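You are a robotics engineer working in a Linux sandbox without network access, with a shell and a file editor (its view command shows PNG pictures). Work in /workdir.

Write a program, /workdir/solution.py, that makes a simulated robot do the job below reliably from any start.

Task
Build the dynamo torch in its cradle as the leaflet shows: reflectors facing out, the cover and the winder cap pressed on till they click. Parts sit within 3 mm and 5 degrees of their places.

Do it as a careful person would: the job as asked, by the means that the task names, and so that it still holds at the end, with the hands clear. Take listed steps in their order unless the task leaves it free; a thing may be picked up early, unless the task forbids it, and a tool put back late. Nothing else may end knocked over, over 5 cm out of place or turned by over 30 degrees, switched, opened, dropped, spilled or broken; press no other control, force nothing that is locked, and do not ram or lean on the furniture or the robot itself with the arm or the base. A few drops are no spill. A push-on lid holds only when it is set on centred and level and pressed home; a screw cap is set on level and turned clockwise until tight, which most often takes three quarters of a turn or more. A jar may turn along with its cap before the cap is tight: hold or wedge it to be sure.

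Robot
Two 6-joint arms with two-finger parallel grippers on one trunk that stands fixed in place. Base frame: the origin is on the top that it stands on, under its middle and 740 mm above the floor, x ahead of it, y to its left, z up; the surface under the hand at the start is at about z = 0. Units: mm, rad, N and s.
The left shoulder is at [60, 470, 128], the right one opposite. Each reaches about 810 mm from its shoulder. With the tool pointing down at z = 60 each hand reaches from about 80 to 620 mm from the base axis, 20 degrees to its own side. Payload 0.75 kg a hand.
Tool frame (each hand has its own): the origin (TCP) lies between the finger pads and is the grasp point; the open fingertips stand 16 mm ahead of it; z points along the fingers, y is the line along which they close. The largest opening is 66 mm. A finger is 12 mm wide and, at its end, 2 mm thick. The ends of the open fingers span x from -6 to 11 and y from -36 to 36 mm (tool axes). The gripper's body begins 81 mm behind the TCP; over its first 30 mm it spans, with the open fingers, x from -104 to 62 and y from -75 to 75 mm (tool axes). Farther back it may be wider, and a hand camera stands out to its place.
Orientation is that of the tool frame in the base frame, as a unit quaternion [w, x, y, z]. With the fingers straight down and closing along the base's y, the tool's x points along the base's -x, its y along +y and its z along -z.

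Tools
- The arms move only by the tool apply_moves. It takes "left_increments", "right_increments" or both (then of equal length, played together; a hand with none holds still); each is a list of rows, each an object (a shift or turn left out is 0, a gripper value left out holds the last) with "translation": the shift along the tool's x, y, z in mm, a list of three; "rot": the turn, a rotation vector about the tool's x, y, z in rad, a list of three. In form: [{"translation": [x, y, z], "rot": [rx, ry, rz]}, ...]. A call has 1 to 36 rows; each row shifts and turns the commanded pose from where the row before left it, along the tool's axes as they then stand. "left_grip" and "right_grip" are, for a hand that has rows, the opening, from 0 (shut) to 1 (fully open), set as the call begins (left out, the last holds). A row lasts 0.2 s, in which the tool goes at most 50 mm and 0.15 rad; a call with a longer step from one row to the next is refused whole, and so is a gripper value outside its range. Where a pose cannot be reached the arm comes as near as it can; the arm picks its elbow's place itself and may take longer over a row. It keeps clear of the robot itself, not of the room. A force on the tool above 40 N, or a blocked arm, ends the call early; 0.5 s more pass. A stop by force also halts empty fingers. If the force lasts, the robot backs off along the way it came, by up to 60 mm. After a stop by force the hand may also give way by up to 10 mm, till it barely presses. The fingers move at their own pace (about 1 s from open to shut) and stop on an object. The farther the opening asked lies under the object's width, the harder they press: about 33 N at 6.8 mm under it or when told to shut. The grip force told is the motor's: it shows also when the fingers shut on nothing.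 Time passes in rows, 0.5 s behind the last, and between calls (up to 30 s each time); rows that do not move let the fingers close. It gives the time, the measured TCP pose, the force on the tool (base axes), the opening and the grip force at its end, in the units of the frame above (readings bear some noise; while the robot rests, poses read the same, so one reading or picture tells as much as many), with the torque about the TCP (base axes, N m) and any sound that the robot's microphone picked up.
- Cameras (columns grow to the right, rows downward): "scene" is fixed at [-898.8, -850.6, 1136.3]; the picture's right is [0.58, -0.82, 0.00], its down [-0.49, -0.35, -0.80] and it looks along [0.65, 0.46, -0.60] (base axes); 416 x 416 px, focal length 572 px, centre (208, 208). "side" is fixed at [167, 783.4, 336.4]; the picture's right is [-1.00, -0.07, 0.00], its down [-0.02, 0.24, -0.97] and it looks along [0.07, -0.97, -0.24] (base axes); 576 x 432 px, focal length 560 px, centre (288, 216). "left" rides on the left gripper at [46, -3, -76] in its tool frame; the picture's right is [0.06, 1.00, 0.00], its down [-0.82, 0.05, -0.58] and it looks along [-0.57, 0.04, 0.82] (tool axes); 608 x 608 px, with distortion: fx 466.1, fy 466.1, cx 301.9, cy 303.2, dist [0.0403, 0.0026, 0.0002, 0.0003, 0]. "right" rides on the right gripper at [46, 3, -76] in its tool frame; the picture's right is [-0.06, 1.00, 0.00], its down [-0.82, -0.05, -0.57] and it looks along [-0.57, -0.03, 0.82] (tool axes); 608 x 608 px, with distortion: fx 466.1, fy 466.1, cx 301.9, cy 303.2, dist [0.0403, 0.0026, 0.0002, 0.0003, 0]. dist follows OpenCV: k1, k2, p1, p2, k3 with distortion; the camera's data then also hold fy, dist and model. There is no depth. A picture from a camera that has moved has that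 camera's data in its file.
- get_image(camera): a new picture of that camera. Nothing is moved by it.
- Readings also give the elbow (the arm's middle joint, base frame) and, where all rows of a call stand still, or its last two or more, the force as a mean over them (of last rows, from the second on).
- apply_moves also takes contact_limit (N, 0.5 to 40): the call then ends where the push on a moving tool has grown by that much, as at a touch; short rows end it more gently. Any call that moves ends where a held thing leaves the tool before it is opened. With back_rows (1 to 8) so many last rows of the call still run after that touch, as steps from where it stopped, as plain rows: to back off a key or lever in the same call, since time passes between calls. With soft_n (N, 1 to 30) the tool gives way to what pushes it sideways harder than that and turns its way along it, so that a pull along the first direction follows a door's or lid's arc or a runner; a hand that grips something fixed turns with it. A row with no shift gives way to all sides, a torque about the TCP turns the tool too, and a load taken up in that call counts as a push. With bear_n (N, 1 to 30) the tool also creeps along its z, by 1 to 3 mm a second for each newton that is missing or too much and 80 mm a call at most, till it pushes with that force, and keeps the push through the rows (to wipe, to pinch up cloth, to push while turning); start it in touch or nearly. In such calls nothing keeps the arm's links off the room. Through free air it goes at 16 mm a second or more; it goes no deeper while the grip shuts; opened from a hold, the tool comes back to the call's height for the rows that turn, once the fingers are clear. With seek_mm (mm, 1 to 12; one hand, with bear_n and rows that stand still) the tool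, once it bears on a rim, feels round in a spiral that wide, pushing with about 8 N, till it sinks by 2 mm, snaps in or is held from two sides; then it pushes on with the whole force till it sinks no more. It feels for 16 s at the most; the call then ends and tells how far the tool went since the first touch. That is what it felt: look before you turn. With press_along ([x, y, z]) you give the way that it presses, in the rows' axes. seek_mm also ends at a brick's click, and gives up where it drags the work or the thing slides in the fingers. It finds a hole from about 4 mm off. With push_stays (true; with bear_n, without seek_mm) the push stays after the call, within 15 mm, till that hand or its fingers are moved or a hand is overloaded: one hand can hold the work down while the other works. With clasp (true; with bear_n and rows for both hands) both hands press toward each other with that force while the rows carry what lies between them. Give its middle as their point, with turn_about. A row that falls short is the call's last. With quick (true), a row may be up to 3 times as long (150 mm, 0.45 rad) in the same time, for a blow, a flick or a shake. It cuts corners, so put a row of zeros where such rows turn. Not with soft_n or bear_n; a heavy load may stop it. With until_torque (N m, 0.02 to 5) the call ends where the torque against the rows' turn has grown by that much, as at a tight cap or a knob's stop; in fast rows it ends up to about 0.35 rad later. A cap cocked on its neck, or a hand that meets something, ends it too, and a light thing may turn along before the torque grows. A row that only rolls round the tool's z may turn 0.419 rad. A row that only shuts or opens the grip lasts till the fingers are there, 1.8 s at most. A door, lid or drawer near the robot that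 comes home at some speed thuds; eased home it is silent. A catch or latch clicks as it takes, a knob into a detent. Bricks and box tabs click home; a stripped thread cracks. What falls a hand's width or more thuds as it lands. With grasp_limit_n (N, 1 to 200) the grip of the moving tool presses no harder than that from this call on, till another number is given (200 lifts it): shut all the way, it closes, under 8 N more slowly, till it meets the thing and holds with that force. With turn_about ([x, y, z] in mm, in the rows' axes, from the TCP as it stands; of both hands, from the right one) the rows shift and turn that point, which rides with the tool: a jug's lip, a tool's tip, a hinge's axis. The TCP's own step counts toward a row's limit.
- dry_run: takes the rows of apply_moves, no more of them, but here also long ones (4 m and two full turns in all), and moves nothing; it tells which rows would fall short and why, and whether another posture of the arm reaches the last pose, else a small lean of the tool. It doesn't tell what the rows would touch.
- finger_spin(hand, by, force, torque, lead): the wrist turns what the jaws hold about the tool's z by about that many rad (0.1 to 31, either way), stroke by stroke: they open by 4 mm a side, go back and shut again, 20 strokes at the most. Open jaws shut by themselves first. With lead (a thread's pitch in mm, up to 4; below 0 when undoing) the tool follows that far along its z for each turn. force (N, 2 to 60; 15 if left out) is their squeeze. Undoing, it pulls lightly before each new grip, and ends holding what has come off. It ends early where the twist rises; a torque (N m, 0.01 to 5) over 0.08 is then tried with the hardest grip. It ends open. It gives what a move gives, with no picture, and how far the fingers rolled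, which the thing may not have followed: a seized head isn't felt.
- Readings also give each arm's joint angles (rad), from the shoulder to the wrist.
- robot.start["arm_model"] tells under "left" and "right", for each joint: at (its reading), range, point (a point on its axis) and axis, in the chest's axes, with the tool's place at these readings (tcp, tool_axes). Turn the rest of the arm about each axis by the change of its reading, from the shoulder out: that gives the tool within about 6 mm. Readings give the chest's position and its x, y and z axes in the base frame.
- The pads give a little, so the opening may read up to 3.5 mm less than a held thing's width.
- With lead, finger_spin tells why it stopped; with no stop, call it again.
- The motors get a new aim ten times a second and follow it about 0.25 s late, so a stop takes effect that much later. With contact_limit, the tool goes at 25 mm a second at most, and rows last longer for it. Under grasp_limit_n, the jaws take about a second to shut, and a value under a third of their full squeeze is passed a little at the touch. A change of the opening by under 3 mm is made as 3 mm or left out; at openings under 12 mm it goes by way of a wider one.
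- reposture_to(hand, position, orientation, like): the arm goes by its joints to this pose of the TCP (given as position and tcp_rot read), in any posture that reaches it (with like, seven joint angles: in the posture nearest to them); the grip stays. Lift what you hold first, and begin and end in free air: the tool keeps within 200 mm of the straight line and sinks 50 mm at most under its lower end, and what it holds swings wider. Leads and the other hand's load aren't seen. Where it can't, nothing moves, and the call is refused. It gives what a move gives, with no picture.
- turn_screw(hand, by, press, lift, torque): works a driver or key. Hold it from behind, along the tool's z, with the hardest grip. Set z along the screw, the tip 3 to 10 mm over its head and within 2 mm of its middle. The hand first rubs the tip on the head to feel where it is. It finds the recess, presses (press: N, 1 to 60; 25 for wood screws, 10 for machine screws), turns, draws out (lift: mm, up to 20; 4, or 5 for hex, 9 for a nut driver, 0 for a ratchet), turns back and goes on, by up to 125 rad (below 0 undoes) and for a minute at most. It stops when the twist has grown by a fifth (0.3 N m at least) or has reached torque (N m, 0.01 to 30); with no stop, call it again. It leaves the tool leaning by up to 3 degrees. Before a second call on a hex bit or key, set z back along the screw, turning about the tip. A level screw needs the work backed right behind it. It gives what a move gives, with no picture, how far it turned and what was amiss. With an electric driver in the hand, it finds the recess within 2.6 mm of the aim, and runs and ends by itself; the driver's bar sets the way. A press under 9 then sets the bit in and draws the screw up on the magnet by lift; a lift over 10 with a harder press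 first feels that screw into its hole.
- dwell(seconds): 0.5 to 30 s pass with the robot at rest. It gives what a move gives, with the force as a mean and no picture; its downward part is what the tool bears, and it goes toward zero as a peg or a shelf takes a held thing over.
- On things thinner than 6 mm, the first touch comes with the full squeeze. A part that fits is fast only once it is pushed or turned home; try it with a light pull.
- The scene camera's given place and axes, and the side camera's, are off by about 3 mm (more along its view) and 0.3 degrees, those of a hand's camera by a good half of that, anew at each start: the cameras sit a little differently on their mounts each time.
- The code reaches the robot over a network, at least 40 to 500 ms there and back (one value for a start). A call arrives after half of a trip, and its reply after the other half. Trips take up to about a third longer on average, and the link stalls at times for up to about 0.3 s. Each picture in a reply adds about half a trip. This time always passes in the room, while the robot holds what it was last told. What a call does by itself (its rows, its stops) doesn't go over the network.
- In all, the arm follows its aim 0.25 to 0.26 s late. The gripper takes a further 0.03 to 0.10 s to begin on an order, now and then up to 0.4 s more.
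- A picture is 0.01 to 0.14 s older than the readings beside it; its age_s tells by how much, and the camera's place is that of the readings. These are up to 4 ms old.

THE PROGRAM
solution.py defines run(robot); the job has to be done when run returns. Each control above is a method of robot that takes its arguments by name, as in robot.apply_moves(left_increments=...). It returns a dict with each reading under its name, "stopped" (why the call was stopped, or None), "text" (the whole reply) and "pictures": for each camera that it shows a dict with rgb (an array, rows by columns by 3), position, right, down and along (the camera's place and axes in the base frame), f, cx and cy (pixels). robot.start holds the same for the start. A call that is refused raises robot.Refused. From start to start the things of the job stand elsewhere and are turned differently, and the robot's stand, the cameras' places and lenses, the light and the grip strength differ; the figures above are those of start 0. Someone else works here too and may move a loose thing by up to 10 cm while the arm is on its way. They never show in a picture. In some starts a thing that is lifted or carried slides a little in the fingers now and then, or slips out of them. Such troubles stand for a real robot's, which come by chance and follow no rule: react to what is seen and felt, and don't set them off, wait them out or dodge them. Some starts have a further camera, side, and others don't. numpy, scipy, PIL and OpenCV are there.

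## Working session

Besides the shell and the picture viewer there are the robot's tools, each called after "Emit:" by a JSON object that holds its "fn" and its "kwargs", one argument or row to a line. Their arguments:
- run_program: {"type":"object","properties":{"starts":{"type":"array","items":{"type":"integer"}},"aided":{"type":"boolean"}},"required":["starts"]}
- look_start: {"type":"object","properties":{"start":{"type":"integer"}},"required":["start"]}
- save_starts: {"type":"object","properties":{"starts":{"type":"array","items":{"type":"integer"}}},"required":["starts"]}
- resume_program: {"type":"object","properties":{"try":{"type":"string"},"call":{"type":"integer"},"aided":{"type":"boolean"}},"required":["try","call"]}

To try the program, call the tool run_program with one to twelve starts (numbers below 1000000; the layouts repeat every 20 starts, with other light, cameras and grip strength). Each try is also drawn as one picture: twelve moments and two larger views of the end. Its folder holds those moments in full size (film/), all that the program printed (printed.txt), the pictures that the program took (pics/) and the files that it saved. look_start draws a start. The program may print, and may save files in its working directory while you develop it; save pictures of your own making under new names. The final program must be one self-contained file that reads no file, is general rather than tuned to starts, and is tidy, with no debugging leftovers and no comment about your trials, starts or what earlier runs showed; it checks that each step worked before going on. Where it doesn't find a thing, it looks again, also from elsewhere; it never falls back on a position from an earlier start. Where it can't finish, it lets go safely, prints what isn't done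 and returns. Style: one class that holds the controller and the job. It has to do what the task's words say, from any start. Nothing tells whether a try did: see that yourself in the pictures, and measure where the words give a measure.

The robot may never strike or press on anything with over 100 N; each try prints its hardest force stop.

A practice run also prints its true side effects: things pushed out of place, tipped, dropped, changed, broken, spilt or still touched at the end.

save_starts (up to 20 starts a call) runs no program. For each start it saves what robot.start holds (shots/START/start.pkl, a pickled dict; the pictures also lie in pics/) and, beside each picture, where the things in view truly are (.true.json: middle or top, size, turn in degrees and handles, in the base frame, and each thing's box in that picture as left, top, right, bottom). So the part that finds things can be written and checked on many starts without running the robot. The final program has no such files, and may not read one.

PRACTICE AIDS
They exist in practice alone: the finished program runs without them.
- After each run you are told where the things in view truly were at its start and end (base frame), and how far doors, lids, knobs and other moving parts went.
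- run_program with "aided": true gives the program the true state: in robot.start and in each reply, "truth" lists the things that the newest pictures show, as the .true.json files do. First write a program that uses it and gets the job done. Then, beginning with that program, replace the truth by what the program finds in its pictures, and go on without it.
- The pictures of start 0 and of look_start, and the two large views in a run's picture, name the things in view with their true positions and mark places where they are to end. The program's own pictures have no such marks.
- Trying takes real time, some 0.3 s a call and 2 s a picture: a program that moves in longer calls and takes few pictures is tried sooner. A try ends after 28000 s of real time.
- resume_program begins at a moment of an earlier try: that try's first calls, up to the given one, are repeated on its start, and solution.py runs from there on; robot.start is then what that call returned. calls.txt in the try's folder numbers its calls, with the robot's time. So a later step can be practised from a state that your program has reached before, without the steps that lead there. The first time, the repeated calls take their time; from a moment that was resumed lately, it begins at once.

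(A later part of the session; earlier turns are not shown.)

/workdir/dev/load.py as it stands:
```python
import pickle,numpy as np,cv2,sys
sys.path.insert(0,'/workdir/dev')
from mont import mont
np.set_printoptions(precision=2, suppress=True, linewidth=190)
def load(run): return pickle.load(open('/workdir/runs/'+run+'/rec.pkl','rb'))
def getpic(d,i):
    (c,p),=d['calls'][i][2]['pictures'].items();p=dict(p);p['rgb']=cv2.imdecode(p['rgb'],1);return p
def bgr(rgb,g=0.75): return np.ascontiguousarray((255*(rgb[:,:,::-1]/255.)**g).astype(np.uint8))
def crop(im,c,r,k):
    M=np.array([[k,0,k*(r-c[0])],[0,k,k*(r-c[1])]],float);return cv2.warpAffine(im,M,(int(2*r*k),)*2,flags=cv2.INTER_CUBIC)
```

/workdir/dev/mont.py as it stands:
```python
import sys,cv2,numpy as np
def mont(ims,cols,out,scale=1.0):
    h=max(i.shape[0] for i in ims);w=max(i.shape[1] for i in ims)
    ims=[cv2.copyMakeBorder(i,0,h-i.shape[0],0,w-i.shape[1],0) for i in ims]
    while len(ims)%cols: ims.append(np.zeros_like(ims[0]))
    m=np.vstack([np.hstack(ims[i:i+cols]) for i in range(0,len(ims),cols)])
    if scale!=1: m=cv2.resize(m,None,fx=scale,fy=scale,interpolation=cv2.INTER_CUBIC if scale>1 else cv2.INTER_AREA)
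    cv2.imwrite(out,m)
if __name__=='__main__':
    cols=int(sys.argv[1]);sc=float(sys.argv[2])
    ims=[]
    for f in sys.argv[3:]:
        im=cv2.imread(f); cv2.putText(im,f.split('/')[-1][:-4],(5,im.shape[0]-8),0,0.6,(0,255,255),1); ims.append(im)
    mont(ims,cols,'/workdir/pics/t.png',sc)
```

Emit:
{"fn": "run_program", "kwargs": {
  "starts": [100,102,103,105,106,107,108,109,110],
  "aided": true
}}

```text
start 100: the program ran to its end; ended at 488 s after 377 calls; force stops 0; side effects: none; picture: runs/012_start100/film.png
truly, at the start (base frame, mm): reflector block middle [156.0, -56.0, 13.0], turned 57.0 degrees; cell pack middle [148.0, 153.0, 11.0], turned -131.0 degrees; dynamo middle [217.0, 82.0, 9.0], turned -51.0 degrees; small gear middle [369.0, -18.0, 7.0], turned -53.0 degrees; drive gear middle [343.0, -113.0, 15.0], turned -167.0 degrees; torch winder middle [60.0, -270.0, 13.0], turned 55.0 degrees; torch cover middle [279.0, -331.0, 13.0], turned -87.0 degrees; winder cap middle [158.0, 12.0, 6.0], turned 164.0 degrees; torch shell middle [256.0, -50.0, 29.0], turned -103.0 degrees; leaflet middle [533.0, -12.0, 133.0], turned -108.0 degrees; parts bin middle [421.0, -641.0, 63.0], turned -13.0 degrees
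truly, at the end (base frame, mm): reflector block middle [269.0, 2.0, 29.0], turned -102.0 degrees; cell pack middle [264.0, -20.0, 27.0], turned -102.0 degrees; dynamo middle [258.0, -45.0, 25.0], turned -63.0 degrees; small gear middle [254.0, -64.0, 36.0], turned 175.0 degrees; drive gear middle [247.0, -92.0, 52.0], turned -104.0 degrees; torch winder middle [253.0, -69.0, 62.0], turned -103.0 degrees; torch cover middle [257.0, -50.0, 35.0], turned -102.0 degrees; winder cap middle [247.0, -92.0, 67.0], turned 62.0 degrees; parts bin middle [421.0, -641.0, 63.0], turned -13.0 degrees; insulating tape middle [657.0, 413.0, 10.0], turned -103.0 degrees; torch shell middle [257.0, -50.0, 29.0], turned -102.0 degrees
drive gear: the drive gear is not where it was
time 488.0 377 fitted 8

start 102: the program ran to its end; ended at 526 s after 417 calls; force stops 0; side effects: none; picture: runs/012_start102/film.png
truly, at the start (base frame, mm): reflector block middle [224.0, 212.0, 13.0], turned -57.0 degrees; cell pack middle [320.0, 118.0, 11.0], turned -96.0 degrees; dynamo middle [212.0, 269.0, 9.0], turned 170.0 degrees; small gear middle [50.0, 81.0, 7.0], turned -25.0 degrees; drive gear middle [280.0, -115.0, 15.0], turned -143.0 degrees; torch winder middle [17.0, -314.0, 13.0], turned -49.0 degrees; torch cover middle [396.0, -210.0, 13.0], turned -151.0 degrees; winder cap middle [143.0, -61.0, 6.0], turned -8.0 degrees; leaflet middle [470.0, 90.0, 133.0], turned -97.0 degrees; torch shell middle [208.0, 56.0, 29.0], turned -93.0 degrees; insulating tape middle [526.0, 579.0, 10.0], turned -93.0 degrees
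truly, at the end (base frame, mm): reflector block middle [211.0, 109.0, 29.0], turned -94.0 degrees; cell pack middle [209.0, 86.0, 27.0], turned -93.0 degrees; dynamo middle [208.0, 61.0, 25.0], turned -103.0 degrees; small gear middle [207.0, 41.0, 36.0], turned 3.0 degrees; drive gear middle [206.0, 12.0, 52.0], turned 87.0 degrees; torch winder middle [17.0, -314.0, 13.0], turned -49.0 degrees; torch cover middle [208.0, 55.0, 35.0], turned -93.0 degrees; winder cap middle [143.0, -61.0, 6.0], turned -8.0 degrees; insulating tape middle [526.0, 579.0, 10.0], turned -93.0 degrees; leaflet middle [470.0, 90.0, 133.0], turned -97.0 degrees; torch shell middle [208.0, 55.0, 29.0], turned -93.0 degrees
winder: the fingers do not get down beside the winder
winder: the fingers do not get down beside the winder
winder: the fingers do not get down beside the winder
winder: the fingers do not get down beside the winder
winder: the fingers do not get down beside the winder
winder: the fingers do not get down beside the winder
Traceback (most recent call last):
  File "solution.py", line 1508, in run
    try: b.build()
         ~~~~~~~^^
  File "solution.py", line 1430, in build
    raise Trouble('the %s is not fitted' % part.name)
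<run_path>.Trouble: the winder is not fitted
time 525.6 417 fitted 6

start 103: the program ran to its end; ended at 643 s after 375 calls; force stops 0; side effects: none; picture: runs/012_start103/film.png
truly, at the start (base frame, mm): reflector block middle [402.0, 59.0, 13.0], turned -18.0 degrees; cell pack middle [255.0, 375.0, 11.0], turned -139.0 degrees; dynamo middle [237.0, 320.0, 9.0], turned -154.0 degrees; small gear middle [402.0, 122.0, 7.0], turned 109.0 degrees; drive gear middle [142.0, -65.0, 15.0], turned 46.0 degrees; torch winder middle [314.0, -163.0, 13.0], turned 79.0 degrees; torch cover middle [143.0, 59.0, 13.0], turned 51.0 degrees; winder cap middle [174.0, 215.0, 6.0], turned 75.0 degrees; torch shell middle [285.0, 77.0, 29.0], turned -94.0 degrees; leaflet middle [568.0, 166.0, 133.0], turned -95.0 degrees
truly, at the end (base frame, mm): reflector block middle [289.0, 130.0, 29.0], turned -94.0 degrees; cell pack middle [287.0, 108.0, 27.0], turned -94.0 degrees; dynamo middle [285.0, 83.0, 25.0], turned -71.0 degrees; small gear middle [283.0, 62.0, 36.0], turned 163.0 degrees; drive gear middle [281.0, 34.0, 52.0], turned -94.0 degrees; torch winder middle [283.0, 58.0, 62.0], turned -95.0 degrees; torch cover middle [284.0, 77.0, 35.0], turned -95.0 degrees; winder cap middle [281.0, 34.0, 67.0], turned 161.0 degrees; parts bin middle [532.0, -484.0, 63.0], turned -4.0 degrees; leaflet middle [568.0, 166.0, 133.0], turned -95.0 degrees; insulating tape middle [615.0, 593.0, 10.0], turned -94.0 degrees; torch shell middle [284.0, 77.0, 29.0], turned -94.0 degrees
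time 642.5 375 fitted 8

start 105: the program ran to its end; ended at 577 s after 442 calls; force stops 0; side effects: none; picture: runs/012_start105/film.png
truly, at the start (base frame, mm): reflector block middle [287.0, 344.0, 13.0], turned 123.0 degrees; cell pack middle [351.0, 244.0, 11.0], turned -130.0 degrees; dynamo middle [470.0, 77.0, 9.0], turned 50.0 degrees; small gear middle [192.0, 91.0, 7.0], turned -104.0 degrees; drive gear middle [459.0, 170.0, 15.0], turned -97.0 degrees; torch winder middle [492.0, -86.0, 13.0], turned -127.0 degrees; torch cover middle [495.0, -268.0, 13.0], turned 165.0 degrees; winder cap middle [392.0, -73.0, 6.0], turned 174.0 degrees; torch shell middle [360.0, 63.0, 29.0], turned -80.0 degrees; leaflet middle [636.0, 160.0, 133.0], turned -78.0 degrees
truly, at the end (base frame, mm): reflector block middle [350.0, 116.0, 29.0], turned -80.0 degrees; cell pack middle [354.0, 94.0, 27.0], turned -79.0 degrees; dynamo middle [358.0, 69.0, 25.0], turned 150.0 degrees; small gear middle [362.0, 49.0, 36.0], turned -4.0 degrees; drive gear middle [367.0, 21.0, 52.0], turned -80.0 degrees; torch winder middle [363.0, 44.0, 62.0], turned -80.0 degrees; torch cover middle [359.0, 63.0, 35.0], turned -80.0 degrees; winder cap middle [367.0, 21.0, 67.0], turned -145.0 degrees; insulating tape middle [553.0, 644.0, 10.0], turned -80.0 degrees; torch shell middle [359.0, 63.0, 29.0], turned -80.0 degrees
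time 577.5 442 fitted 8

start 106: the program ran to its end; ended at 558 s after 409 calls; force stops 0; side effects: none; picture: runs/012_start106/film.png
truly, at the start (base frame, mm): reflector block middle [407.0, -14.0, 13.0], turned -167.0 degrees; cell pack middle [158.0, 126.0, 11.0], turned -136.0 degrees; dynamo middle [401.0, 65.0, 9.0], turned 150.0 degrees; small gear middle [440.0, 219.0, 7.0], turned 70.0 degrees; drive gear middle [187.0, -119.0, 15.0], turned -123.0 degrees; torch winder middle [51.0, -162.0, 13.0], turned -107.0 degrees; torch cover middle [293.0, -225.0, 13.0], turned -144.0 degrees; winder cap middle [109.0, -100.0, 6.0], turned -133.0 degrees; torch shell middle [295.0, 29.0, 29.0], turned -95.0 degrees; leaflet middle [560.0, -62.0, 133.0], turned -93.0 degrees; parts bin middle [536.0, -535.0, 63.0], turned -5.0 degrees
truly, at the end (base frame, mm): reflector block middle [300.0, 83.0, 29.0], turned -95.0 degrees; cell pack middle [299.0, 60.0, 27.0], turned -95.0 degrees; dynamo middle [296.0, 35.0, 25.0], turned -152.0 degrees; small gear middle [294.0, 14.0, 36.0], turned 155.0 degrees; drive gear middle [292.0, -14.0, 52.0], turned 85.0 degrees; torch winder middle [294.0, 10.0, 62.0], turned -96.0 degrees; torch cover middle [296.0, 29.0, 35.0], turned -95.0 degrees; winder cap middle [292.0, -14.0, 67.0], turned 137.0 degrees; parts bin middle [536.0, -535.0, 63.0], turned -5.0 degrees; insulating tape middle [632.0, 541.0, 10.0], turned -95.0 degrees
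time 558.0 409 fitted 8

start 107: the program ran to its end; ended at 594 s after 381 calls; force stops 0; side effects: none; picture: runs/012_start107/film.png
truly, at the start (base frame, mm): reflector block middle [347.0, 214.0, 13.0], turned 8.0 degrees; cell pack middle [76.0, 95.0, 11.0], turned -35.0 degrees; dynamo middle [276.0, 190.0, 9.0], turned 148.0 degrees; small gear middle [99.0, -4.0, 7.0], turned 42.0 degrees; drive gear middle [347.0, 9.0, 15.0], turned 109.0 degrees; torch winder middle [366.0, -306.0, 13.0], turned -59.0 degrees; torch cover middle [29.0, -154.0, 13.0], turned -26.0 degrees; winder cap middle [272.0, -144.0, 6.0], turned -79.0 degrees; leaflet middle [494.0, 25.0, 133.0], turned -92.0 degrees; torch shell middle [216.0, 0.0, 29.0], turned -92.0 degrees; insulating tape middle [522.0, 531.0, 10.0], turned -92.0 degrees
truly, at the end (base frame, mm): reflector block middle [218.0, 54.0, 29.0], turned -92.0 degrees; cell pack middle [217.0, 31.0, 27.0], turned 88.0 degrees; dynamo middle [216.0, 6.0, 25.0], turned -123.0 degrees; small gear middle [215.0, -15.0, 36.0], turned -50.0 degrees; drive gear middle [214.0, -43.0, 52.0], turned -92.0 degrees; torch winder middle [215.0, -20.0, 62.0], turned -92.0 degrees; torch cover middle [216.0, 0.0, 35.0], turned -91.0 degrees; winder cap middle [214.0, -43.0, 67.0], turned -170.0 degrees; parts bin middle [489.0, -549.0, 63.0], turned -2.0 degrees; insulating tape middle [522.0, 531.0, 10.0], turned -92.0 degrees
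reflector block: the reflector block is not where it was
time 593.9 381 fitted 8

start 108: the program ran to its end; ended at 493 s after 385 calls; force stops 0; side effects: none; picture: runs/012_start108/film.png
truly, at the start (base frame, mm): reflector block middle [147.0, -56.0, 13.0], turned -161.0 degrees; cell pack middle [342.0, 193.0, 11.0], turned 179.0 degrees; dynamo middle [117.0, 230.0, 9.0], turned -149.0 degrees; small gear middle [361.0, 128.0, 7.0], turned -77.0 degrees; drive gear middle [122.0, 29.0, 15.0], turned -75.0 degrees; torch winder middle [371.0, 53.0, 13.0], turned -85.0 degrees; torch cover middle [240.0, -228.0, 13.0], turned -154.0 degrees; winder cap middle [231.0, 237.0, 6.0], turned -69.0 degrees; torch shell middle [256.0, 89.0, 29.0], turned -82.0 degrees; leaflet middle [533.0, 7.0, 133.0], turned -78.0 degrees; parts bin middle [616.0, -407.0, 63.0], turned 8.0 degrees
truly, at the end (base frame, mm): reflector block middle [250.0, 142.0, 29.0], turned -82.0 degrees; cell pack middle [253.0, 120.0, 27.0], turned 97.0 degrees; dynamo middle [256.0, 95.0, 25.0], turned -50.0 degrees; small gear middle [259.0, 74.0, 36.0], turned -69.0 degrees; drive gear middle [262.0, 47.0, 52.0], turned 8.0 degrees; torch winder middle [259.0, 70.0, 62.0], turned -82.0 degrees; torch cover middle [257.0, 89.0, 35.0], turned -83.0 degrees; winder cap middle [262.0, 47.0, 67.0], turned 29.0 degrees; parts bin middle [616.0, -407.0, 63.0], turned 8.0 degrees; torch shell middle [257.0, 89.0, 29.0], turned -82.0 degrees
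time 493.1 385 fitted 8

start 109: the program ran to its end; ended at 534 s after 437 calls; force stops 0; side effects: none; picture: runs/012_start109/film.png
truly, at the start (base frame, mm): reflector block middle [129.0, 96.0, 13.0], turned 4.0 degrees; cell pack middle [229.0, 365.0, 11.0], turned -52.0 degrees; dynamo middle [352.0, 311.0, 9.0], turned 72.0 degrees; small gear middle [433.0, 325.0, 7.0], turned 12.0 degrees; drive gear middle [145.0, -159.0, 15.0], turned -66.0 degrees; torch winder middle [220.0, 83.0, 13.0], turned 82.0 degrees; torch cover middle [462.0, -277.0, 13.0], turned 20.0 degrees; winder cap middle [365.0, -164.0, 6.0], turned -172.0 degrees; torch shell middle [348.0, 14.0, 29.0], turned -84.0 degrees; leaflet middle [533.0, 38.0, 133.0], turned -82.0 degrees
truly, at the end (base frame, mm): reflector block middle [343.0, 66.0, 29.0], turned -84.0 degrees; cell pack middle [344.0, 43.0, 27.0], turned -84.0 degrees; dynamo middle [347.0, 19.0, 25.0], turned 172.0 degrees; small gear middle [349.0, -2.0, 36.0], turned 39.0 degrees; drive gear middle [352.0, -30.0, 52.0], turned -174.0 degrees; torch winder middle [350.0, -6.0, 62.0], turned -84.0 degrees; torch cover middle [348.0, 13.0, 35.0], turned -84.0 degrees; winder cap middle [352.0, -30.0, 67.0], turned 108.0 degrees; insulating tape middle [582.0, 580.0, 10.0], turned -84.0 degrees; parts bin middle [691.0, -494.0, 63.0], turned 6.0 degrees
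reflector block: the reflector block is not where it was
time 534.1 437 fitted 8

start 110: the program ran to its end; ended at 923 s after 595 calls; force stops 0; side effects: none; picture: runs/012_start110/film.png
truly, at the start (base frame, mm): reflector block middle [480.0, 44.0, 13.0], turned -47.0 degrees; cell pack middle [198.0, 119.0, 11.0], turned -102.0 degrees; dynamo middle [493.0, -45.0, 9.0], turned -133.0 degrees; small gear middle [304.0, 429.0, 7.0], turned 27.0 degrees; drive gear middle [151.0, -142.0, 15.0], turned -37.0 degrees; torch winder middle [438.0, -232.0, 13.0], turned 79.0 degrees; torch cover middle [338.0, -139.0, 13.0], turned 120.0 degrees; winder cap middle [218.0, 63.0, 6.0], turned 35.0 degrees; torch shell middle [368.0, 70.0, 29.0], turned -93.0 degrees; leaflet middle [644.0, 68.0, 133.0], turned -89.0 degrees
truly, at the end (base frame, mm): reflector block middle [371.0, 123.0, 29.0], turned -93.0 degrees; cell pack middle [370.0, 100.0, 27.0], turned -93.0 degrees; dynamo middle [369.0, 75.0, 25.0], turned -36.0 degrees; small gear middle [367.0, 55.0, 36.0], turned 111.0 degrees; drive gear middle [366.0, 26.0, 52.0], turned 87.0 degrees; torch winder middle [367.0, 51.0, 62.0], turned -93.0 degrees; torch cover middle [368.0, 70.0, 35.0], turned -93.0 degrees; winder cap middle [366.0, 27.0, 67.0], turned 122.0 degrees; parts bin middle [627.0, -486.0, 63.0], turned -3.0 degrees; torch shell middle [368.0, 70.0, 29.0], turned -93.0 degrees
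time 922.4 595 fitted 8
```

```bash
cd /workdir && grep -n "winder" runs/012_start102/log.txt | cut -c1-170 | head -12; cd dev; cat > c1.py <<'E'
from load import *
d=load(sys.argv[1]);a,b=int(sys.argv[2]),int(sys.argv[3])
for i in range(a-1,b):
    n,kw,r=d['calls'][i]
    if n=='get_image': print(i+1,n);continue
    if isinstance(r,str): print(i+1,n,r);continue
    h='left' if ('left_increments' in kw or kw.get('hand')=='left') else 'right'
    ex=[l for l in r['text'].split('\n') if not l.startswith(('left_','right_','time','chest'))]
    print(i+1,n[:5],h[0],len(kw.get(h+'_increments',[])),r[h+'_position'],r[h+'_ft_force'],r[h+'_opening'],np.delete(r[h+'_joint angles'],2),ex)
E
python3 c1.py 012_start102 296 318
```

```text
5:  84 find winder 25 [  42.21 -331.73] -45 T [17.0, -314.0, 13.0] y-49.0 t0
11:  84 find winder cap 25 [149.24 -62.26] 0 T [143.0, -61.0, 6.0] y-8.0 t0
80: 297 == plan winder right gap 11 [  40. -280.]
81: 300 locate winder True suits 0.94 fit 0.78 n 139 [ 2.75 -1.25  0.55 -3.18] [  43.27 -334.56    0.55] -48 T [17.0, -314.0, 13.0] y-49.0 t0
82: 300 == plan winder right gap 9 [  40. -280.]
83: 303 locate winder True suits 0.94 fit 0.81 n 145 [ 0.16  0.25  0.04 -0.  ] [  43.56 -334.51    0.58] -48 T [17.0, -314.0, 13.0] y-49.0 t0
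84: 307 locate winder True suits 0.92 fit 0.79 n 147 [0.25 0.15 0.02 0.  ] [  43.84 -334.59    0.61] -48 T [17.0, -314.0, 13.0] y-49.0 t0
85: 317 !! winder: the fingers do not get down beside the winder
86: 317 == plan winder right gap 9 [  40. -280.]
87: 320 locate winder True suits 0.94 fit 0.76 n 136 [-0.72 -0.43 -0.15 -0.06] [  43.05 -334.34    0.45] -48 T [17.0, -314.0, 13.0] y-49.0 t0
88: 320 == plan winder right gap 10 [  40. -280.]
89: 323 locate winder True suits 0.93 fit 0.80 n 144 [0.22 0.43 0.13 0.07] [  43.52 -334.22    0.58] -48 T [17.0, -314.0, 13.0] y-49.0 t0
296 apply r 1 [214.8, 43.5, 98.9] [-0.8, -0.9, -3.9] 65.7 [ 1.26  0.73  0.88  0.03  1.57 -0.25] ["right joints allow a turn about the tool's z of: [3.316, -2.793]"]
297 get_image
298 repos r 0 [214.7, 43.9, 98.9] [-0.5, -0.6, -0.8] 65.7 [ 1.26  0.73  0.88  0.04  1.57 -0.25] []
299 apply r 17 [25.5, -329.4, 115.3] [-1.3, 5.8, 1.1] 65.7 [ 1.83 -0.44  2.41 -0.01  1.46 -0.23] ["right joints allow a turn about the tool's z of: [3.142, -2.793]"]
300 get_image
301 repos r 0 [25.4, -329.6, 115.4] [-0.9, -0.5, 0.7] 65.7 [ 1.83 -0.44  2.41 -0.01  1.46 -0.23] []
302 apply r 4 [31.0, -334.9, 96.0] [0.4, 1.5, 3.6] 65.7 [ 1.86 -0.37  2.45 -0.06  1.43 -0.27] ["right hand out of reach, approached as far as the arm can: row 3 (row 3: the arm would meet the robot's body; short by 15.0 mm and 0.087 rad)", "right joints allow a turn about the tool's z of: [2.094, 0.0]"]
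303 get_image
304 apply r 4 [31.3, -333.9, 77.4] [0.3, 1.3, 2.5] 65.7 [ 1.87 -0.32  2.48 -0.07  1.35 -0.27] ["right joints allow a turn about the tool's z of: [1.047, 0.0]"]
305 apply r 3 [31.7, -333.7, 77.6] [0.7, 0.4, 3.0] 65.7 [ 1.87 -0.33  2.49 -0.07  1.34 -0.27] ["right hand out of reach, approached as far as the arm can: row 3 (row 3: the arm would meet the robot's body; short by 4.0 mm and 0.017 rad)", "right joints allow a turn about the tool's z of: [1.047, 0.0]"]
306 apply r 3 [31.8, -333.5, 77.2] [-0.2, 1.1, 3.1] 65.7 [ 1.87 -0.33  2.49 -0.07  1.34 -0.28] ["right joints allow a turn about the tool's z of: [1.047, 0.0]"]
307 get_image
308 apply r 3 [31.9, -333.8, 72.0] [1.8, 0.9, 3.1] 65.7 [ 1.88 -0.32  2.5  -0.07  1.31 -0.27] ["right hand out of reach, approached as far as the arm can: row 3 (row 3: the arm would meet the robot's body; short by 4.0 mm and 0.017 rad)", "right joints allow a turn about the tool's z of: [1.047, 0.0]"]
309 apply r 3 [31.9, -333.9, 71.6] [0.0, 0.3, 1.2] 65.7 [ 1.88 -0.32  2.5  -0.07  1.31 -0.29] ["right joints allow a turn about the tool's z of: [1.047, 0.0]"]
310 apply r 3 [30.7, -333.5, 73.3] [0.2, 1.4, 3.9] 65.7 [ 1.88 -0.34  2.51 -0.07  1.31 -0.28] ["right hand out of reach, approached as far as the arm can: row 3 (row 3: the arm would meet the robot's body; short by 5.0 mm and 0.035 rad)", "right joints allow a turn about the tool's z of: [1.047, 0.0]"]
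311 apply r 1 [30.8, -333.6, 73.1] [-0.3, 0.5, 4.1] 36.9 [ 1.88 -0.34  2.51 -0.07  1.31 -0.28] ["right joints allow a turn about the tool's z of: [1.222, -0.175]"]
312 apply r 8 [28.8, -334.7, 45.2] [1.1, 0.8, 2.8] 36.9 [ 1.9  -0.26  2.56 -0.08  1.18 -0.27] ["right joints allow a turn about the tool's z of: [1.047, -0.175]"]
313 apply r 3 [30.3, -335.0, 41.5] [0.6, 1.5, 2.6] 36.9 [ 1.91 -0.24  2.57 -0.09  1.17 -0.28] ["right joints allow a turn about the tool's z of: [1.047, 0.0]"]
314 apply r 3 [30.3, -334.8, 39.7] [0.4, 0.6, 3.1] 36.9 [ 1.91 -0.23  2.57 -0.09  1.16 -0.27] ["right joints allow a turn about the tool's z of: [1.047, 0.0]"]
315 apply r 3 [31.6, -333.7, 38.3] [0.5, 0.6, 2.4] 36.9 [ 1.91 -0.23  2.57 -0.1   1.15 -0.28] ["right joints allow a turn about the tool's z of: [1.222, 0.0]"]
316 apply r 3 [32.5, -332.7, 37.0] [1.9, -0.6, 1.3] 36.9 [ 1.91 -0.22  2.57 -0.11  1.15 -0.27] ["right joints allow a turn about the tool's z of: [1.222, -0.175]"]
317 apply r 3 [33.1, -333.2, 36.6] [0.3, -2.0, 2.2] 36.9 [ 1.91 -0.22  2.57 -0.11  1.15 -0.28] ["right joints allow a turn about the tool's z of: [1.222, -0.175]"]
318 repos r 0 [32.9, -333.5, 36.3] [1.9, -2.9, 1.1] 36.9 [ 1.91 -0.22  2.57 -0.11  1.15 -0.28] []
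```

Emit:
{"fn": "run_program", "kwargs": {
  "starts": [111,112,113,114,115,116,117,118,119],
  "aided": true
}}

```text
start 111: the program ran to its end; ended at 1041 s after 840 calls; force stops 0; side effects: none; picture: runs/013_start111/film.png
truly, at the start (base frame, mm): reflector block middle [289.0, 165.0, 13.0], turned -40.0 degrees; cell pack middle [186.0, 214.0, 11.0], turned -86.0 degrees; dynamo middle [237.0, -5.0, 9.0], turned -97.0 degrees; small gear middle [138.0, 100.0, 7.0], turned -60.0 degrees; drive gear middle [201.0, -134.0, 15.0], turned 77.0 degrees; torch winder middle [165.0, -283.0, 13.0], turned -116.0 degrees; torch cover middle [394.0, -300.0, 13.0], turned 137.0 degrees; winder cap middle [219.0, -269.0, 6.0], turned -112.0 degrees; torch shell middle [316.0, -59.0, 29.0], turned -95.0 degrees; leaflet middle [557.0, 31.0, 133.0], turned -81.0 degrees
truly, at the end (base frame, mm): reflector block middle [322.0, -5.0, 29.0], turned -95.0 degrees; cell pack middle [319.0, -28.0, 27.0], turned -95.0 degrees; dynamo middle [317.0, -52.0, 25.0], turned 166.0 degrees; small gear middle [315.0, -73.0, 36.0], turned -160.0 degrees; drive gear middle [313.0, -101.0, 52.0], turned -6.0 degrees; torch winder middle [315.0, -77.0, 62.0], turned -96.0 degrees; torch cover middle [316.0, -58.0, 35.0], turned -95.0 degrees; winder cap middle [313.0, -101.0, 67.0], turned 152.0 degrees; parts bin middle [553.0, -624.0, 63.0], turned -5.0 degrees; torch shell middle [316.0, -58.0, 29.0], turned -95.0 degrees
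winder cap: the winder cap is not where it was
winder cap: the winder cap does not go into its place
time 1041.3 840 fitted 8

start 112: the program ran to its end; ended at 633 s after 443 calls; force stops 0; side effects: none; picture: runs/013_start112/film.png
truly, at the start (base frame, mm): reflector block middle [256.0, 235.0, 13.0], turned -3.0 degrees; cell pack middle [61.0, 168.0, 11.0], turned -140.0 degrees; dynamo middle [334.0, 191.0, 9.0], turned 10.0 degrees; small gear middle [295.0, 414.0, 7.0], turned 40.0 degrees; drive gear middle [163.0, -65.0, 15.0], turned 129.0 degrees; torch winder middle [68.0, -252.0, 13.0], turned -139.0 degrees; torch cover middle [330.0, -233.0, 13.0], turned 78.0 degrees; winder cap middle [201.0, -156.0, 6.0], turned 23.0 degrees; leaflet middle [471.0, 259.0, 133.0], turned -86.0 degrees; torch shell middle [214.0, 100.0, 29.0], turned -83.0 degrees; parts bin middle [568.0, -400.0, 63.0], turned 7.0 degrees
truly, at the end (base frame, mm): reflector block middle [207.0, 153.0, 29.0], turned -83.0 degrees; cell pack middle [210.0, 130.0, 27.0], turned -83.0 degrees; dynamo middle [214.0, 106.0, 25.0], turned 18.0 degrees; small gear middle [216.0, 85.0, 36.0], turned 76.0 degrees; drive gear middle [220.0, 58.0, 52.0], turned -173.0 degrees; torch winder middle [217.0, 82.0, 62.0], turned -83.0 degrees; torch cover middle [214.0, 101.0, 35.0], turned -83.0 degrees; winder cap middle [220.0, 58.0, 67.0], turned -60.0 degrees; leaflet middle [471.0, 259.0, 133.0], turned -86.0 degrees; parts bin middle [568.0, -400.0, 63.0], turned 7.0 degrees; insulating tape middle [436.0, 672.0, 10.0], turned -83.0 degrees; torch shell middle [214.0, 101.0, 29.0], turned -83.0 degrees
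drive gear: the fingers have no good hold of the drive gear
time 632.9 443 fitted 8

start 113: the program ran to its end; ended at 552 s after 398 calls; force stops 0; side effects: none; picture: runs/013_start113/film.png
truly, at the start (base frame, mm): reflector block middle [171.0, 377.0, 13.0], turned 6.0 degrees; cell pack middle [126.0, 98.0, 11.0], turned 154.0 degrees; dynamo middle [-3.0, 168.0, 9.0], turned -162.0 degrees; small gear middle [149.0, 22.0, 7.0], turned -45.0 degrees; drive gear middle [341.0, 15.0, 15.0], turned -9.0 degrees; torch winder middle [118.0, -89.0, 13.0], turned -168.0 degrees; torch cover middle [314.0, -212.0, 13.0], turned -110.0 degrees; winder cap middle [308.0, 116.0, 6.0], turned -127.0 degrees; torch shell middle [251.0, -12.0, 29.0], turned -79.0 degrees; leaflet middle [530.0, 23.0, 133.0], turned -77.0 degrees
truly, at the end (base frame, mm): reflector block middle [241.0, 41.0, 29.0], turned -79.0 degrees; cell pack middle [246.0, 18.0, 27.0], turned 101.0 degrees; dynamo middle [250.0, -6.0, 25.0], turned -62.0 degrees; small gear middle [254.0, -26.0, 36.0], turned -124.0 degrees; drive gear middle [260.0, -54.0, 52.0], turned -79.0 degrees; torch winder middle [256.0, -30.0, 62.0], turned -79.0 degrees; torch cover middle [251.0, -12.0, 35.0], turned -79.0 degrees; winder cap middle [260.0, -54.0, 67.0], turned -56.0 degrees; insulating tape middle [433.0, 574.0, 10.0], turned -79.0 degrees; parts bin middle [639.0, -487.0, 63.0], turned 11.0 degrees
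reflector block: the reflector block is not where it was
time 551.9 398 fitted 8

start 114: the program ran to its end; ended at 798 s after 681 calls; force stops 0; side effects: none; picture: runs/013_start114/film.png
truly, at the start (base frame, mm): reflector block middle [205.0, 141.0, 13.0], turned 132.0 degrees; cell pack middle [316.0, 345.0, 11.0], turned -40.0 degrees; dynamo middle [442.0, 245.0, 9.0], turned 83.0 degrees; small gear middle [405.0, 331.0, 7.0], turned 114.0 degrees; drive gear middle [446.0, 29.0, 15.0], turned -48.0 degrees; torch winder middle [112.0, -7.0, 13.0], turned -115.0 degrees; torch cover middle [369.0, -226.0, 13.0], turned -121.0 degrees; winder cap middle [207.0, 260.0, 6.0], turned 64.0 degrees; torch shell middle [348.0, 128.0, 29.0], turned -83.0 degrees; leaflet middle [587.0, 259.0, 133.0], turned -81.0 degrees
truly, at the end (base frame, mm): reflector block middle [342.0, 181.0, 29.0], turned -83.0 degrees; cell pack middle [345.0, 158.0, 27.0], turned -83.0 degrees; dynamo middle [348.0, 134.0, 25.0], turned 90.0 degrees; small gear middle [351.0, 113.0, 36.0], turned 151.0 degrees; drive gear middle [355.0, 85.0, 52.0], turned 99.0 degrees; torch winder middle [351.0, 108.0, 62.0], turned -82.0 degrees; torch cover middle [349.0, 128.0, 35.0], turned -83.0 degrees; winder cap middle [355.0, 85.0, 67.0], turned 162.0 degrees; leaflet middle [587.0, 259.0, 133.0], turned -81.0 degrees; torch shell middle [349.0, 128.0, 29.0], turned -83.0 degrees; insulating tape middle [566.0, 701.0, 10.0], turned -83.0 degrees
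drive gear: the drive gear has moved
cover: the cover is not where it was
time 798.1 681 fitted 8

start 115: the program ran to its end; ended at 604 s after 400 calls; force stops 0; side effects: none; picture: runs/013_start115/film.png
truly, at the start (base frame, mm): reflector block middle [370.0, -183.0, 13.0], turned 49.0 degrees; cell pack middle [326.0, 123.0, 11.0], turned 154.0 degrees; dynamo middle [207.0, -6.0, 9.0], turned -148.0 degrees; small gear middle [130.0, -96.0, 7.0], turned 25.0 degrees; drive gear middle [330.0, -241.0, 15.0], turned 166.0 degrees; torch winder middle [276.0, -324.0, 13.0], turned 52.0 degrees; torch cover middle [152.0, -226.0, 13.0], turned 95.0 degrees; winder cap middle [421.0, -203.0, 6.0], turned -98.0 degrees; insulating tape middle [660.0, 323.0, 10.0], turned -101.0 degrees; parts bin middle [458.0, -738.0, 63.0], turned -11.0 degrees; leaflet middle [563.0, -183.0, 133.0], turned -99.0 degrees
truly, at the end (base frame, mm): reflector block middle [284.0, -100.0, 29.0], turned -101.0 degrees; cell pack middle [279.0, -123.0, 27.0], turned -101.0 degrees; dynamo middle [275.0, -147.0, 25.0], turned 113.0 degrees; small gear middle [271.0, -167.0, 36.0], turned -76.0 degrees; drive gear middle [266.0, -195.0, 52.0], turned -101.0 degrees; torch winder middle [271.0, -172.0, 62.0], turned -101.0 degrees; torch cover middle [274.0, -153.0, 35.0], turned -101.0 degrees; winder cap middle [266.0, -195.0, 67.0], turned 11.0 degrees; torch shell middle [274.0, -153.0, 29.0], turned -101.0 degrees; parts bin middle [458.0, -738.0, 63.0], turned -11.0 degrees; leaflet middle [563.0, -183.0, 133.0], turned -99.0 degrees; insulating tape middle [660.0, 323.0, 10.0], turned -101.0 degrees
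cover: the cover is not where it was
time 603.8 400 fitted 8

start 116: the program ran to its end; ended at 252 s after 149 calls; force stops 0; side effects: none; picture: runs/013_start116/film.png
truly, at the start (base frame, mm): reflector block middle [422.0, 30.0, 13.0], turned -67.0 degrees; cell pack middle [119.0, 349.0, 11.0], turned -2.0 degrees; dynamo middle [151.0, 141.0, 9.0], turned 110.0 degrees; small gear middle [460.0, 414.0, 7.0], turned 159.0 degrees; drive gear middle [260.0, 293.0, 15.0], turned 110.0 degrees; torch winder middle [266.0, -106.0, 13.0], turned -11.0 degrees; torch cover middle [377.0, -144.0, 13.0], turned -75.0 degrees; winder cap middle [398.0, -20.0, 6.0], turned -36.0 degrees; torch shell middle [331.0, 116.0, 29.0], turned -80.0 degrees; leaflet middle [609.0, 152.0, 133.0], turned -82.0 degrees
truly, at the end (base frame, mm): reflector block middle [322.0, 169.0, 29.0], turned -80.0 degrees; cell pack middle [119.0, 349.0, 11.0], turned -2.0 degrees; dynamo middle [151.0, 141.0, 9.0], turned 110.0 degrees; small gear middle [460.0, 414.0, 7.0], turned 159.0 degrees; drive gear middle [260.0, 293.0, 15.0], turned 110.0 degrees; torch winder middle [266.0, -106.0, 13.0], turned -11.0 degrees; torch cover middle [377.0, -144.0, 13.0], turned -75.0 degrees; winder cap middle [398.0, -20.0, 6.0], turned -36.0 degrees; torch shell middle [331.0, 116.0, 29.0], turned -80.0 degrees; leaflet middle [609.0, 152.0, 133.0], turned -82.0 degrees
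reflector block: the reflector block is not where it was
reflector block: the fingers do not get down beside the reflector block
cell pack: no arm can bring the cell pack to its place
cell pack: no arm can bring the cell pack to its place
cell pack: no arm can bring the cell pack to its place
cell pack: no arm can bring the cell pack to its place
cell pack: no arm can bring the cell pack to its place
cell pack: no arm can bring the cell pack to its place
Traceback (most recent call last):
  File "solution.py", line 1508, in run
    try: b.build()
         ~~~~~~~^^
  File "solution.py", line 1430, in build
    raise Trouble('the %s is not fitted' % part.name)
<run_path>.Trouble: the cell pack is not fitted
time 251.6 149 fitted 1

start 117: the program ran to its end; ended at 655 s after 416 calls; force stops 0; side effects: none; picture: runs/013_start117/film.png
truly, at the start (base frame, mm): reflector block middle [94.0, 244.0, 13.0], turned -86.0 degrees; cell pack middle [56.0, 113.0, 11.0], turned -123.0 degrees; dynamo middle [146.0, 335.0, 9.0], turned 84.0 degrees; small gear middle [299.0, 300.0, 7.0], turned 141.0 degrees; drive gear middle [111.0, 174.0, 15.0], turned -22.0 degrees; torch winder middle [90.0, -102.0, 13.0], turned 53.0 degrees; torch cover middle [316.0, -141.0, 13.0], turned 86.0 degrees; winder cap middle [66.0, 48.0, 6.0], turned 90.0 degrees; torch shell middle [235.0, 100.0, 29.0], turned -77.0 degrees; leaflet middle [482.0, 188.0, 133.0], turned -79.0 degrees; insulating tape middle [398.0, 691.0, 10.0], turned -77.0 degrees
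truly, at the end (base frame, mm): reflector block middle [223.0, 152.0, 29.0], turned -77.0 degrees; cell pack middle [228.0, 130.0, 27.0], turned -76.0 degrees; dynamo middle [234.0, 105.0, 25.0], turned -113.0 degrees; small gear middle [238.0, 85.0, 36.0], turned -176.0 degrees; drive gear middle [245.0, 58.0, 52.0], turned 103.0 degrees; torch winder middle [239.0, 81.0, 62.0], turned -77.0 degrees; torch cover middle [235.0, 100.0, 35.0], turned -77.0 degrees; winder cap middle [245.0, 58.0, 67.0], turned 132.0 degrees; leaflet middle [482.0, 188.0, 133.0], turned -79.0 degrees; insulating tape middle [398.0, 691.0, 10.0], turned -77.0 degrees; parts bin middle [638.0, -362.0, 63.0], turned 13.0 degrees; torch shell middle [235.0, 100.0, 29.0], turned -77.0 degrees
time 654.6 416 fitted 8

start 118: the program ran to its end; ended at 550 s after 407 calls; force stops 0; side effects: none; picture: runs/013_start118/film.png
truly, at the start (base frame, mm): reflector block middle [414.0, 77.0, 13.0], turned -18.0 degrees; cell pack middle [34.0, 165.0, 11.0], turned 135.0 degrees; dynamo middle [398.0, -43.0, 9.0], turned 95.0 degrees; small gear middle [309.0, 207.0, 7.0], turned -60.0 degrees; drive gear middle [87.0, -1.0, 15.0], turned 20.0 degrees; torch winder middle [237.0, -130.0, 13.0], turned 17.0 degrees; torch cover middle [343.0, -195.0, 13.0], turned -92.0 degrees; winder cap middle [177.0, 152.0, 6.0], turned -52.0 degrees; torch shell middle [294.0, 31.0, 29.0], turned -84.0 degrees; leaflet middle [569.0, 79.0, 133.0], turned -82.0 degrees
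truly, at the end (base frame, mm): reflector block middle [288.0, 85.0, 29.0], turned -84.0 degrees; cell pack middle [290.0, 62.0, 27.0], turned 96.0 degrees; dynamo middle [293.0, 38.0, 25.0], turned 9.0 degrees; small gear middle [295.0, 17.0, 36.0], turned 34.0 degrees; drive gear middle [298.0, -11.0, 52.0], turned -84.0 degrees; torch winder middle [296.0, 13.0, 62.0], turned -85.0 degrees; torch cover middle [293.0, 31.0, 35.0], turned -84.0 degrees; winder cap middle [298.0, -11.0, 67.0], turned 44.0 degrees; parts bin middle [635.0, -478.0, 63.0], turned 6.0 degrees
time 549.9 407 fitted 8

start 119: the program ran to its end; ended at 585 s after 470 calls; force stops 0; side effects: none; picture: runs/013_start119/film.png
truly, at the start (base frame, mm): reflector block middle [238.0, 233.0, 13.0], turned -86.0 degrees; cell pack middle [241.0, 82.0, 11.0], turned 50.0 degrees; dynamo middle [193.0, 15.0, 9.0], turned -129.0 degrees; small gear middle [282.0, 451.0, 7.0], turned 23.0 degrees; drive gear middle [284.0, -166.0, 15.0], turned 53.0 degrees; torch winder middle [418.0, 46.0, 13.0], turned -40.0 degrees; torch cover middle [418.0, -172.0, 13.0], turned 52.0 degrees; winder cap middle [98.0, 59.0, 6.0], turned 161.0 degrees; torch shell middle [320.0, 88.0, 29.0], turned -85.0 degrees; leaflet middle [571.0, 161.0, 133.0], turned -83.0 degrees
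truly, at the end (base frame, mm): reflector block middle [315.0, 142.0, 29.0], turned -85.0 degrees; cell pack middle [317.0, 118.0, 27.0], turned -85.0 degrees; dynamo middle [320.0, 94.0, 25.0], turned -33.0 degrees; small gear middle [321.0, 73.0, 36.0], turned 118.0 degrees; drive gear middle [324.0, 46.0, 52.0], turned -175.0 degrees; torch winder middle [321.0, 69.0, 62.0], turned -85.0 degrees; torch cover middle [320.0, 88.0, 35.0], turned -85.0 degrees; winder cap middle [324.0, 46.0, 67.0], turned -134.0 degrees; insulating tape middle [558.0, 652.0, 10.0], turned -85.0 degrees; torch shell middle [320.0, 88.0, 29.0], turned -85.0 degrees; leaflet middle [571.0, 161.0, 133.0], turned -83.0 degrees; parts bin middle [659.0, -423.0, 63.0], turned 5.0 degrees
drive gear: the drive gear is not where it was
time 585.1 470 fitted 8
```

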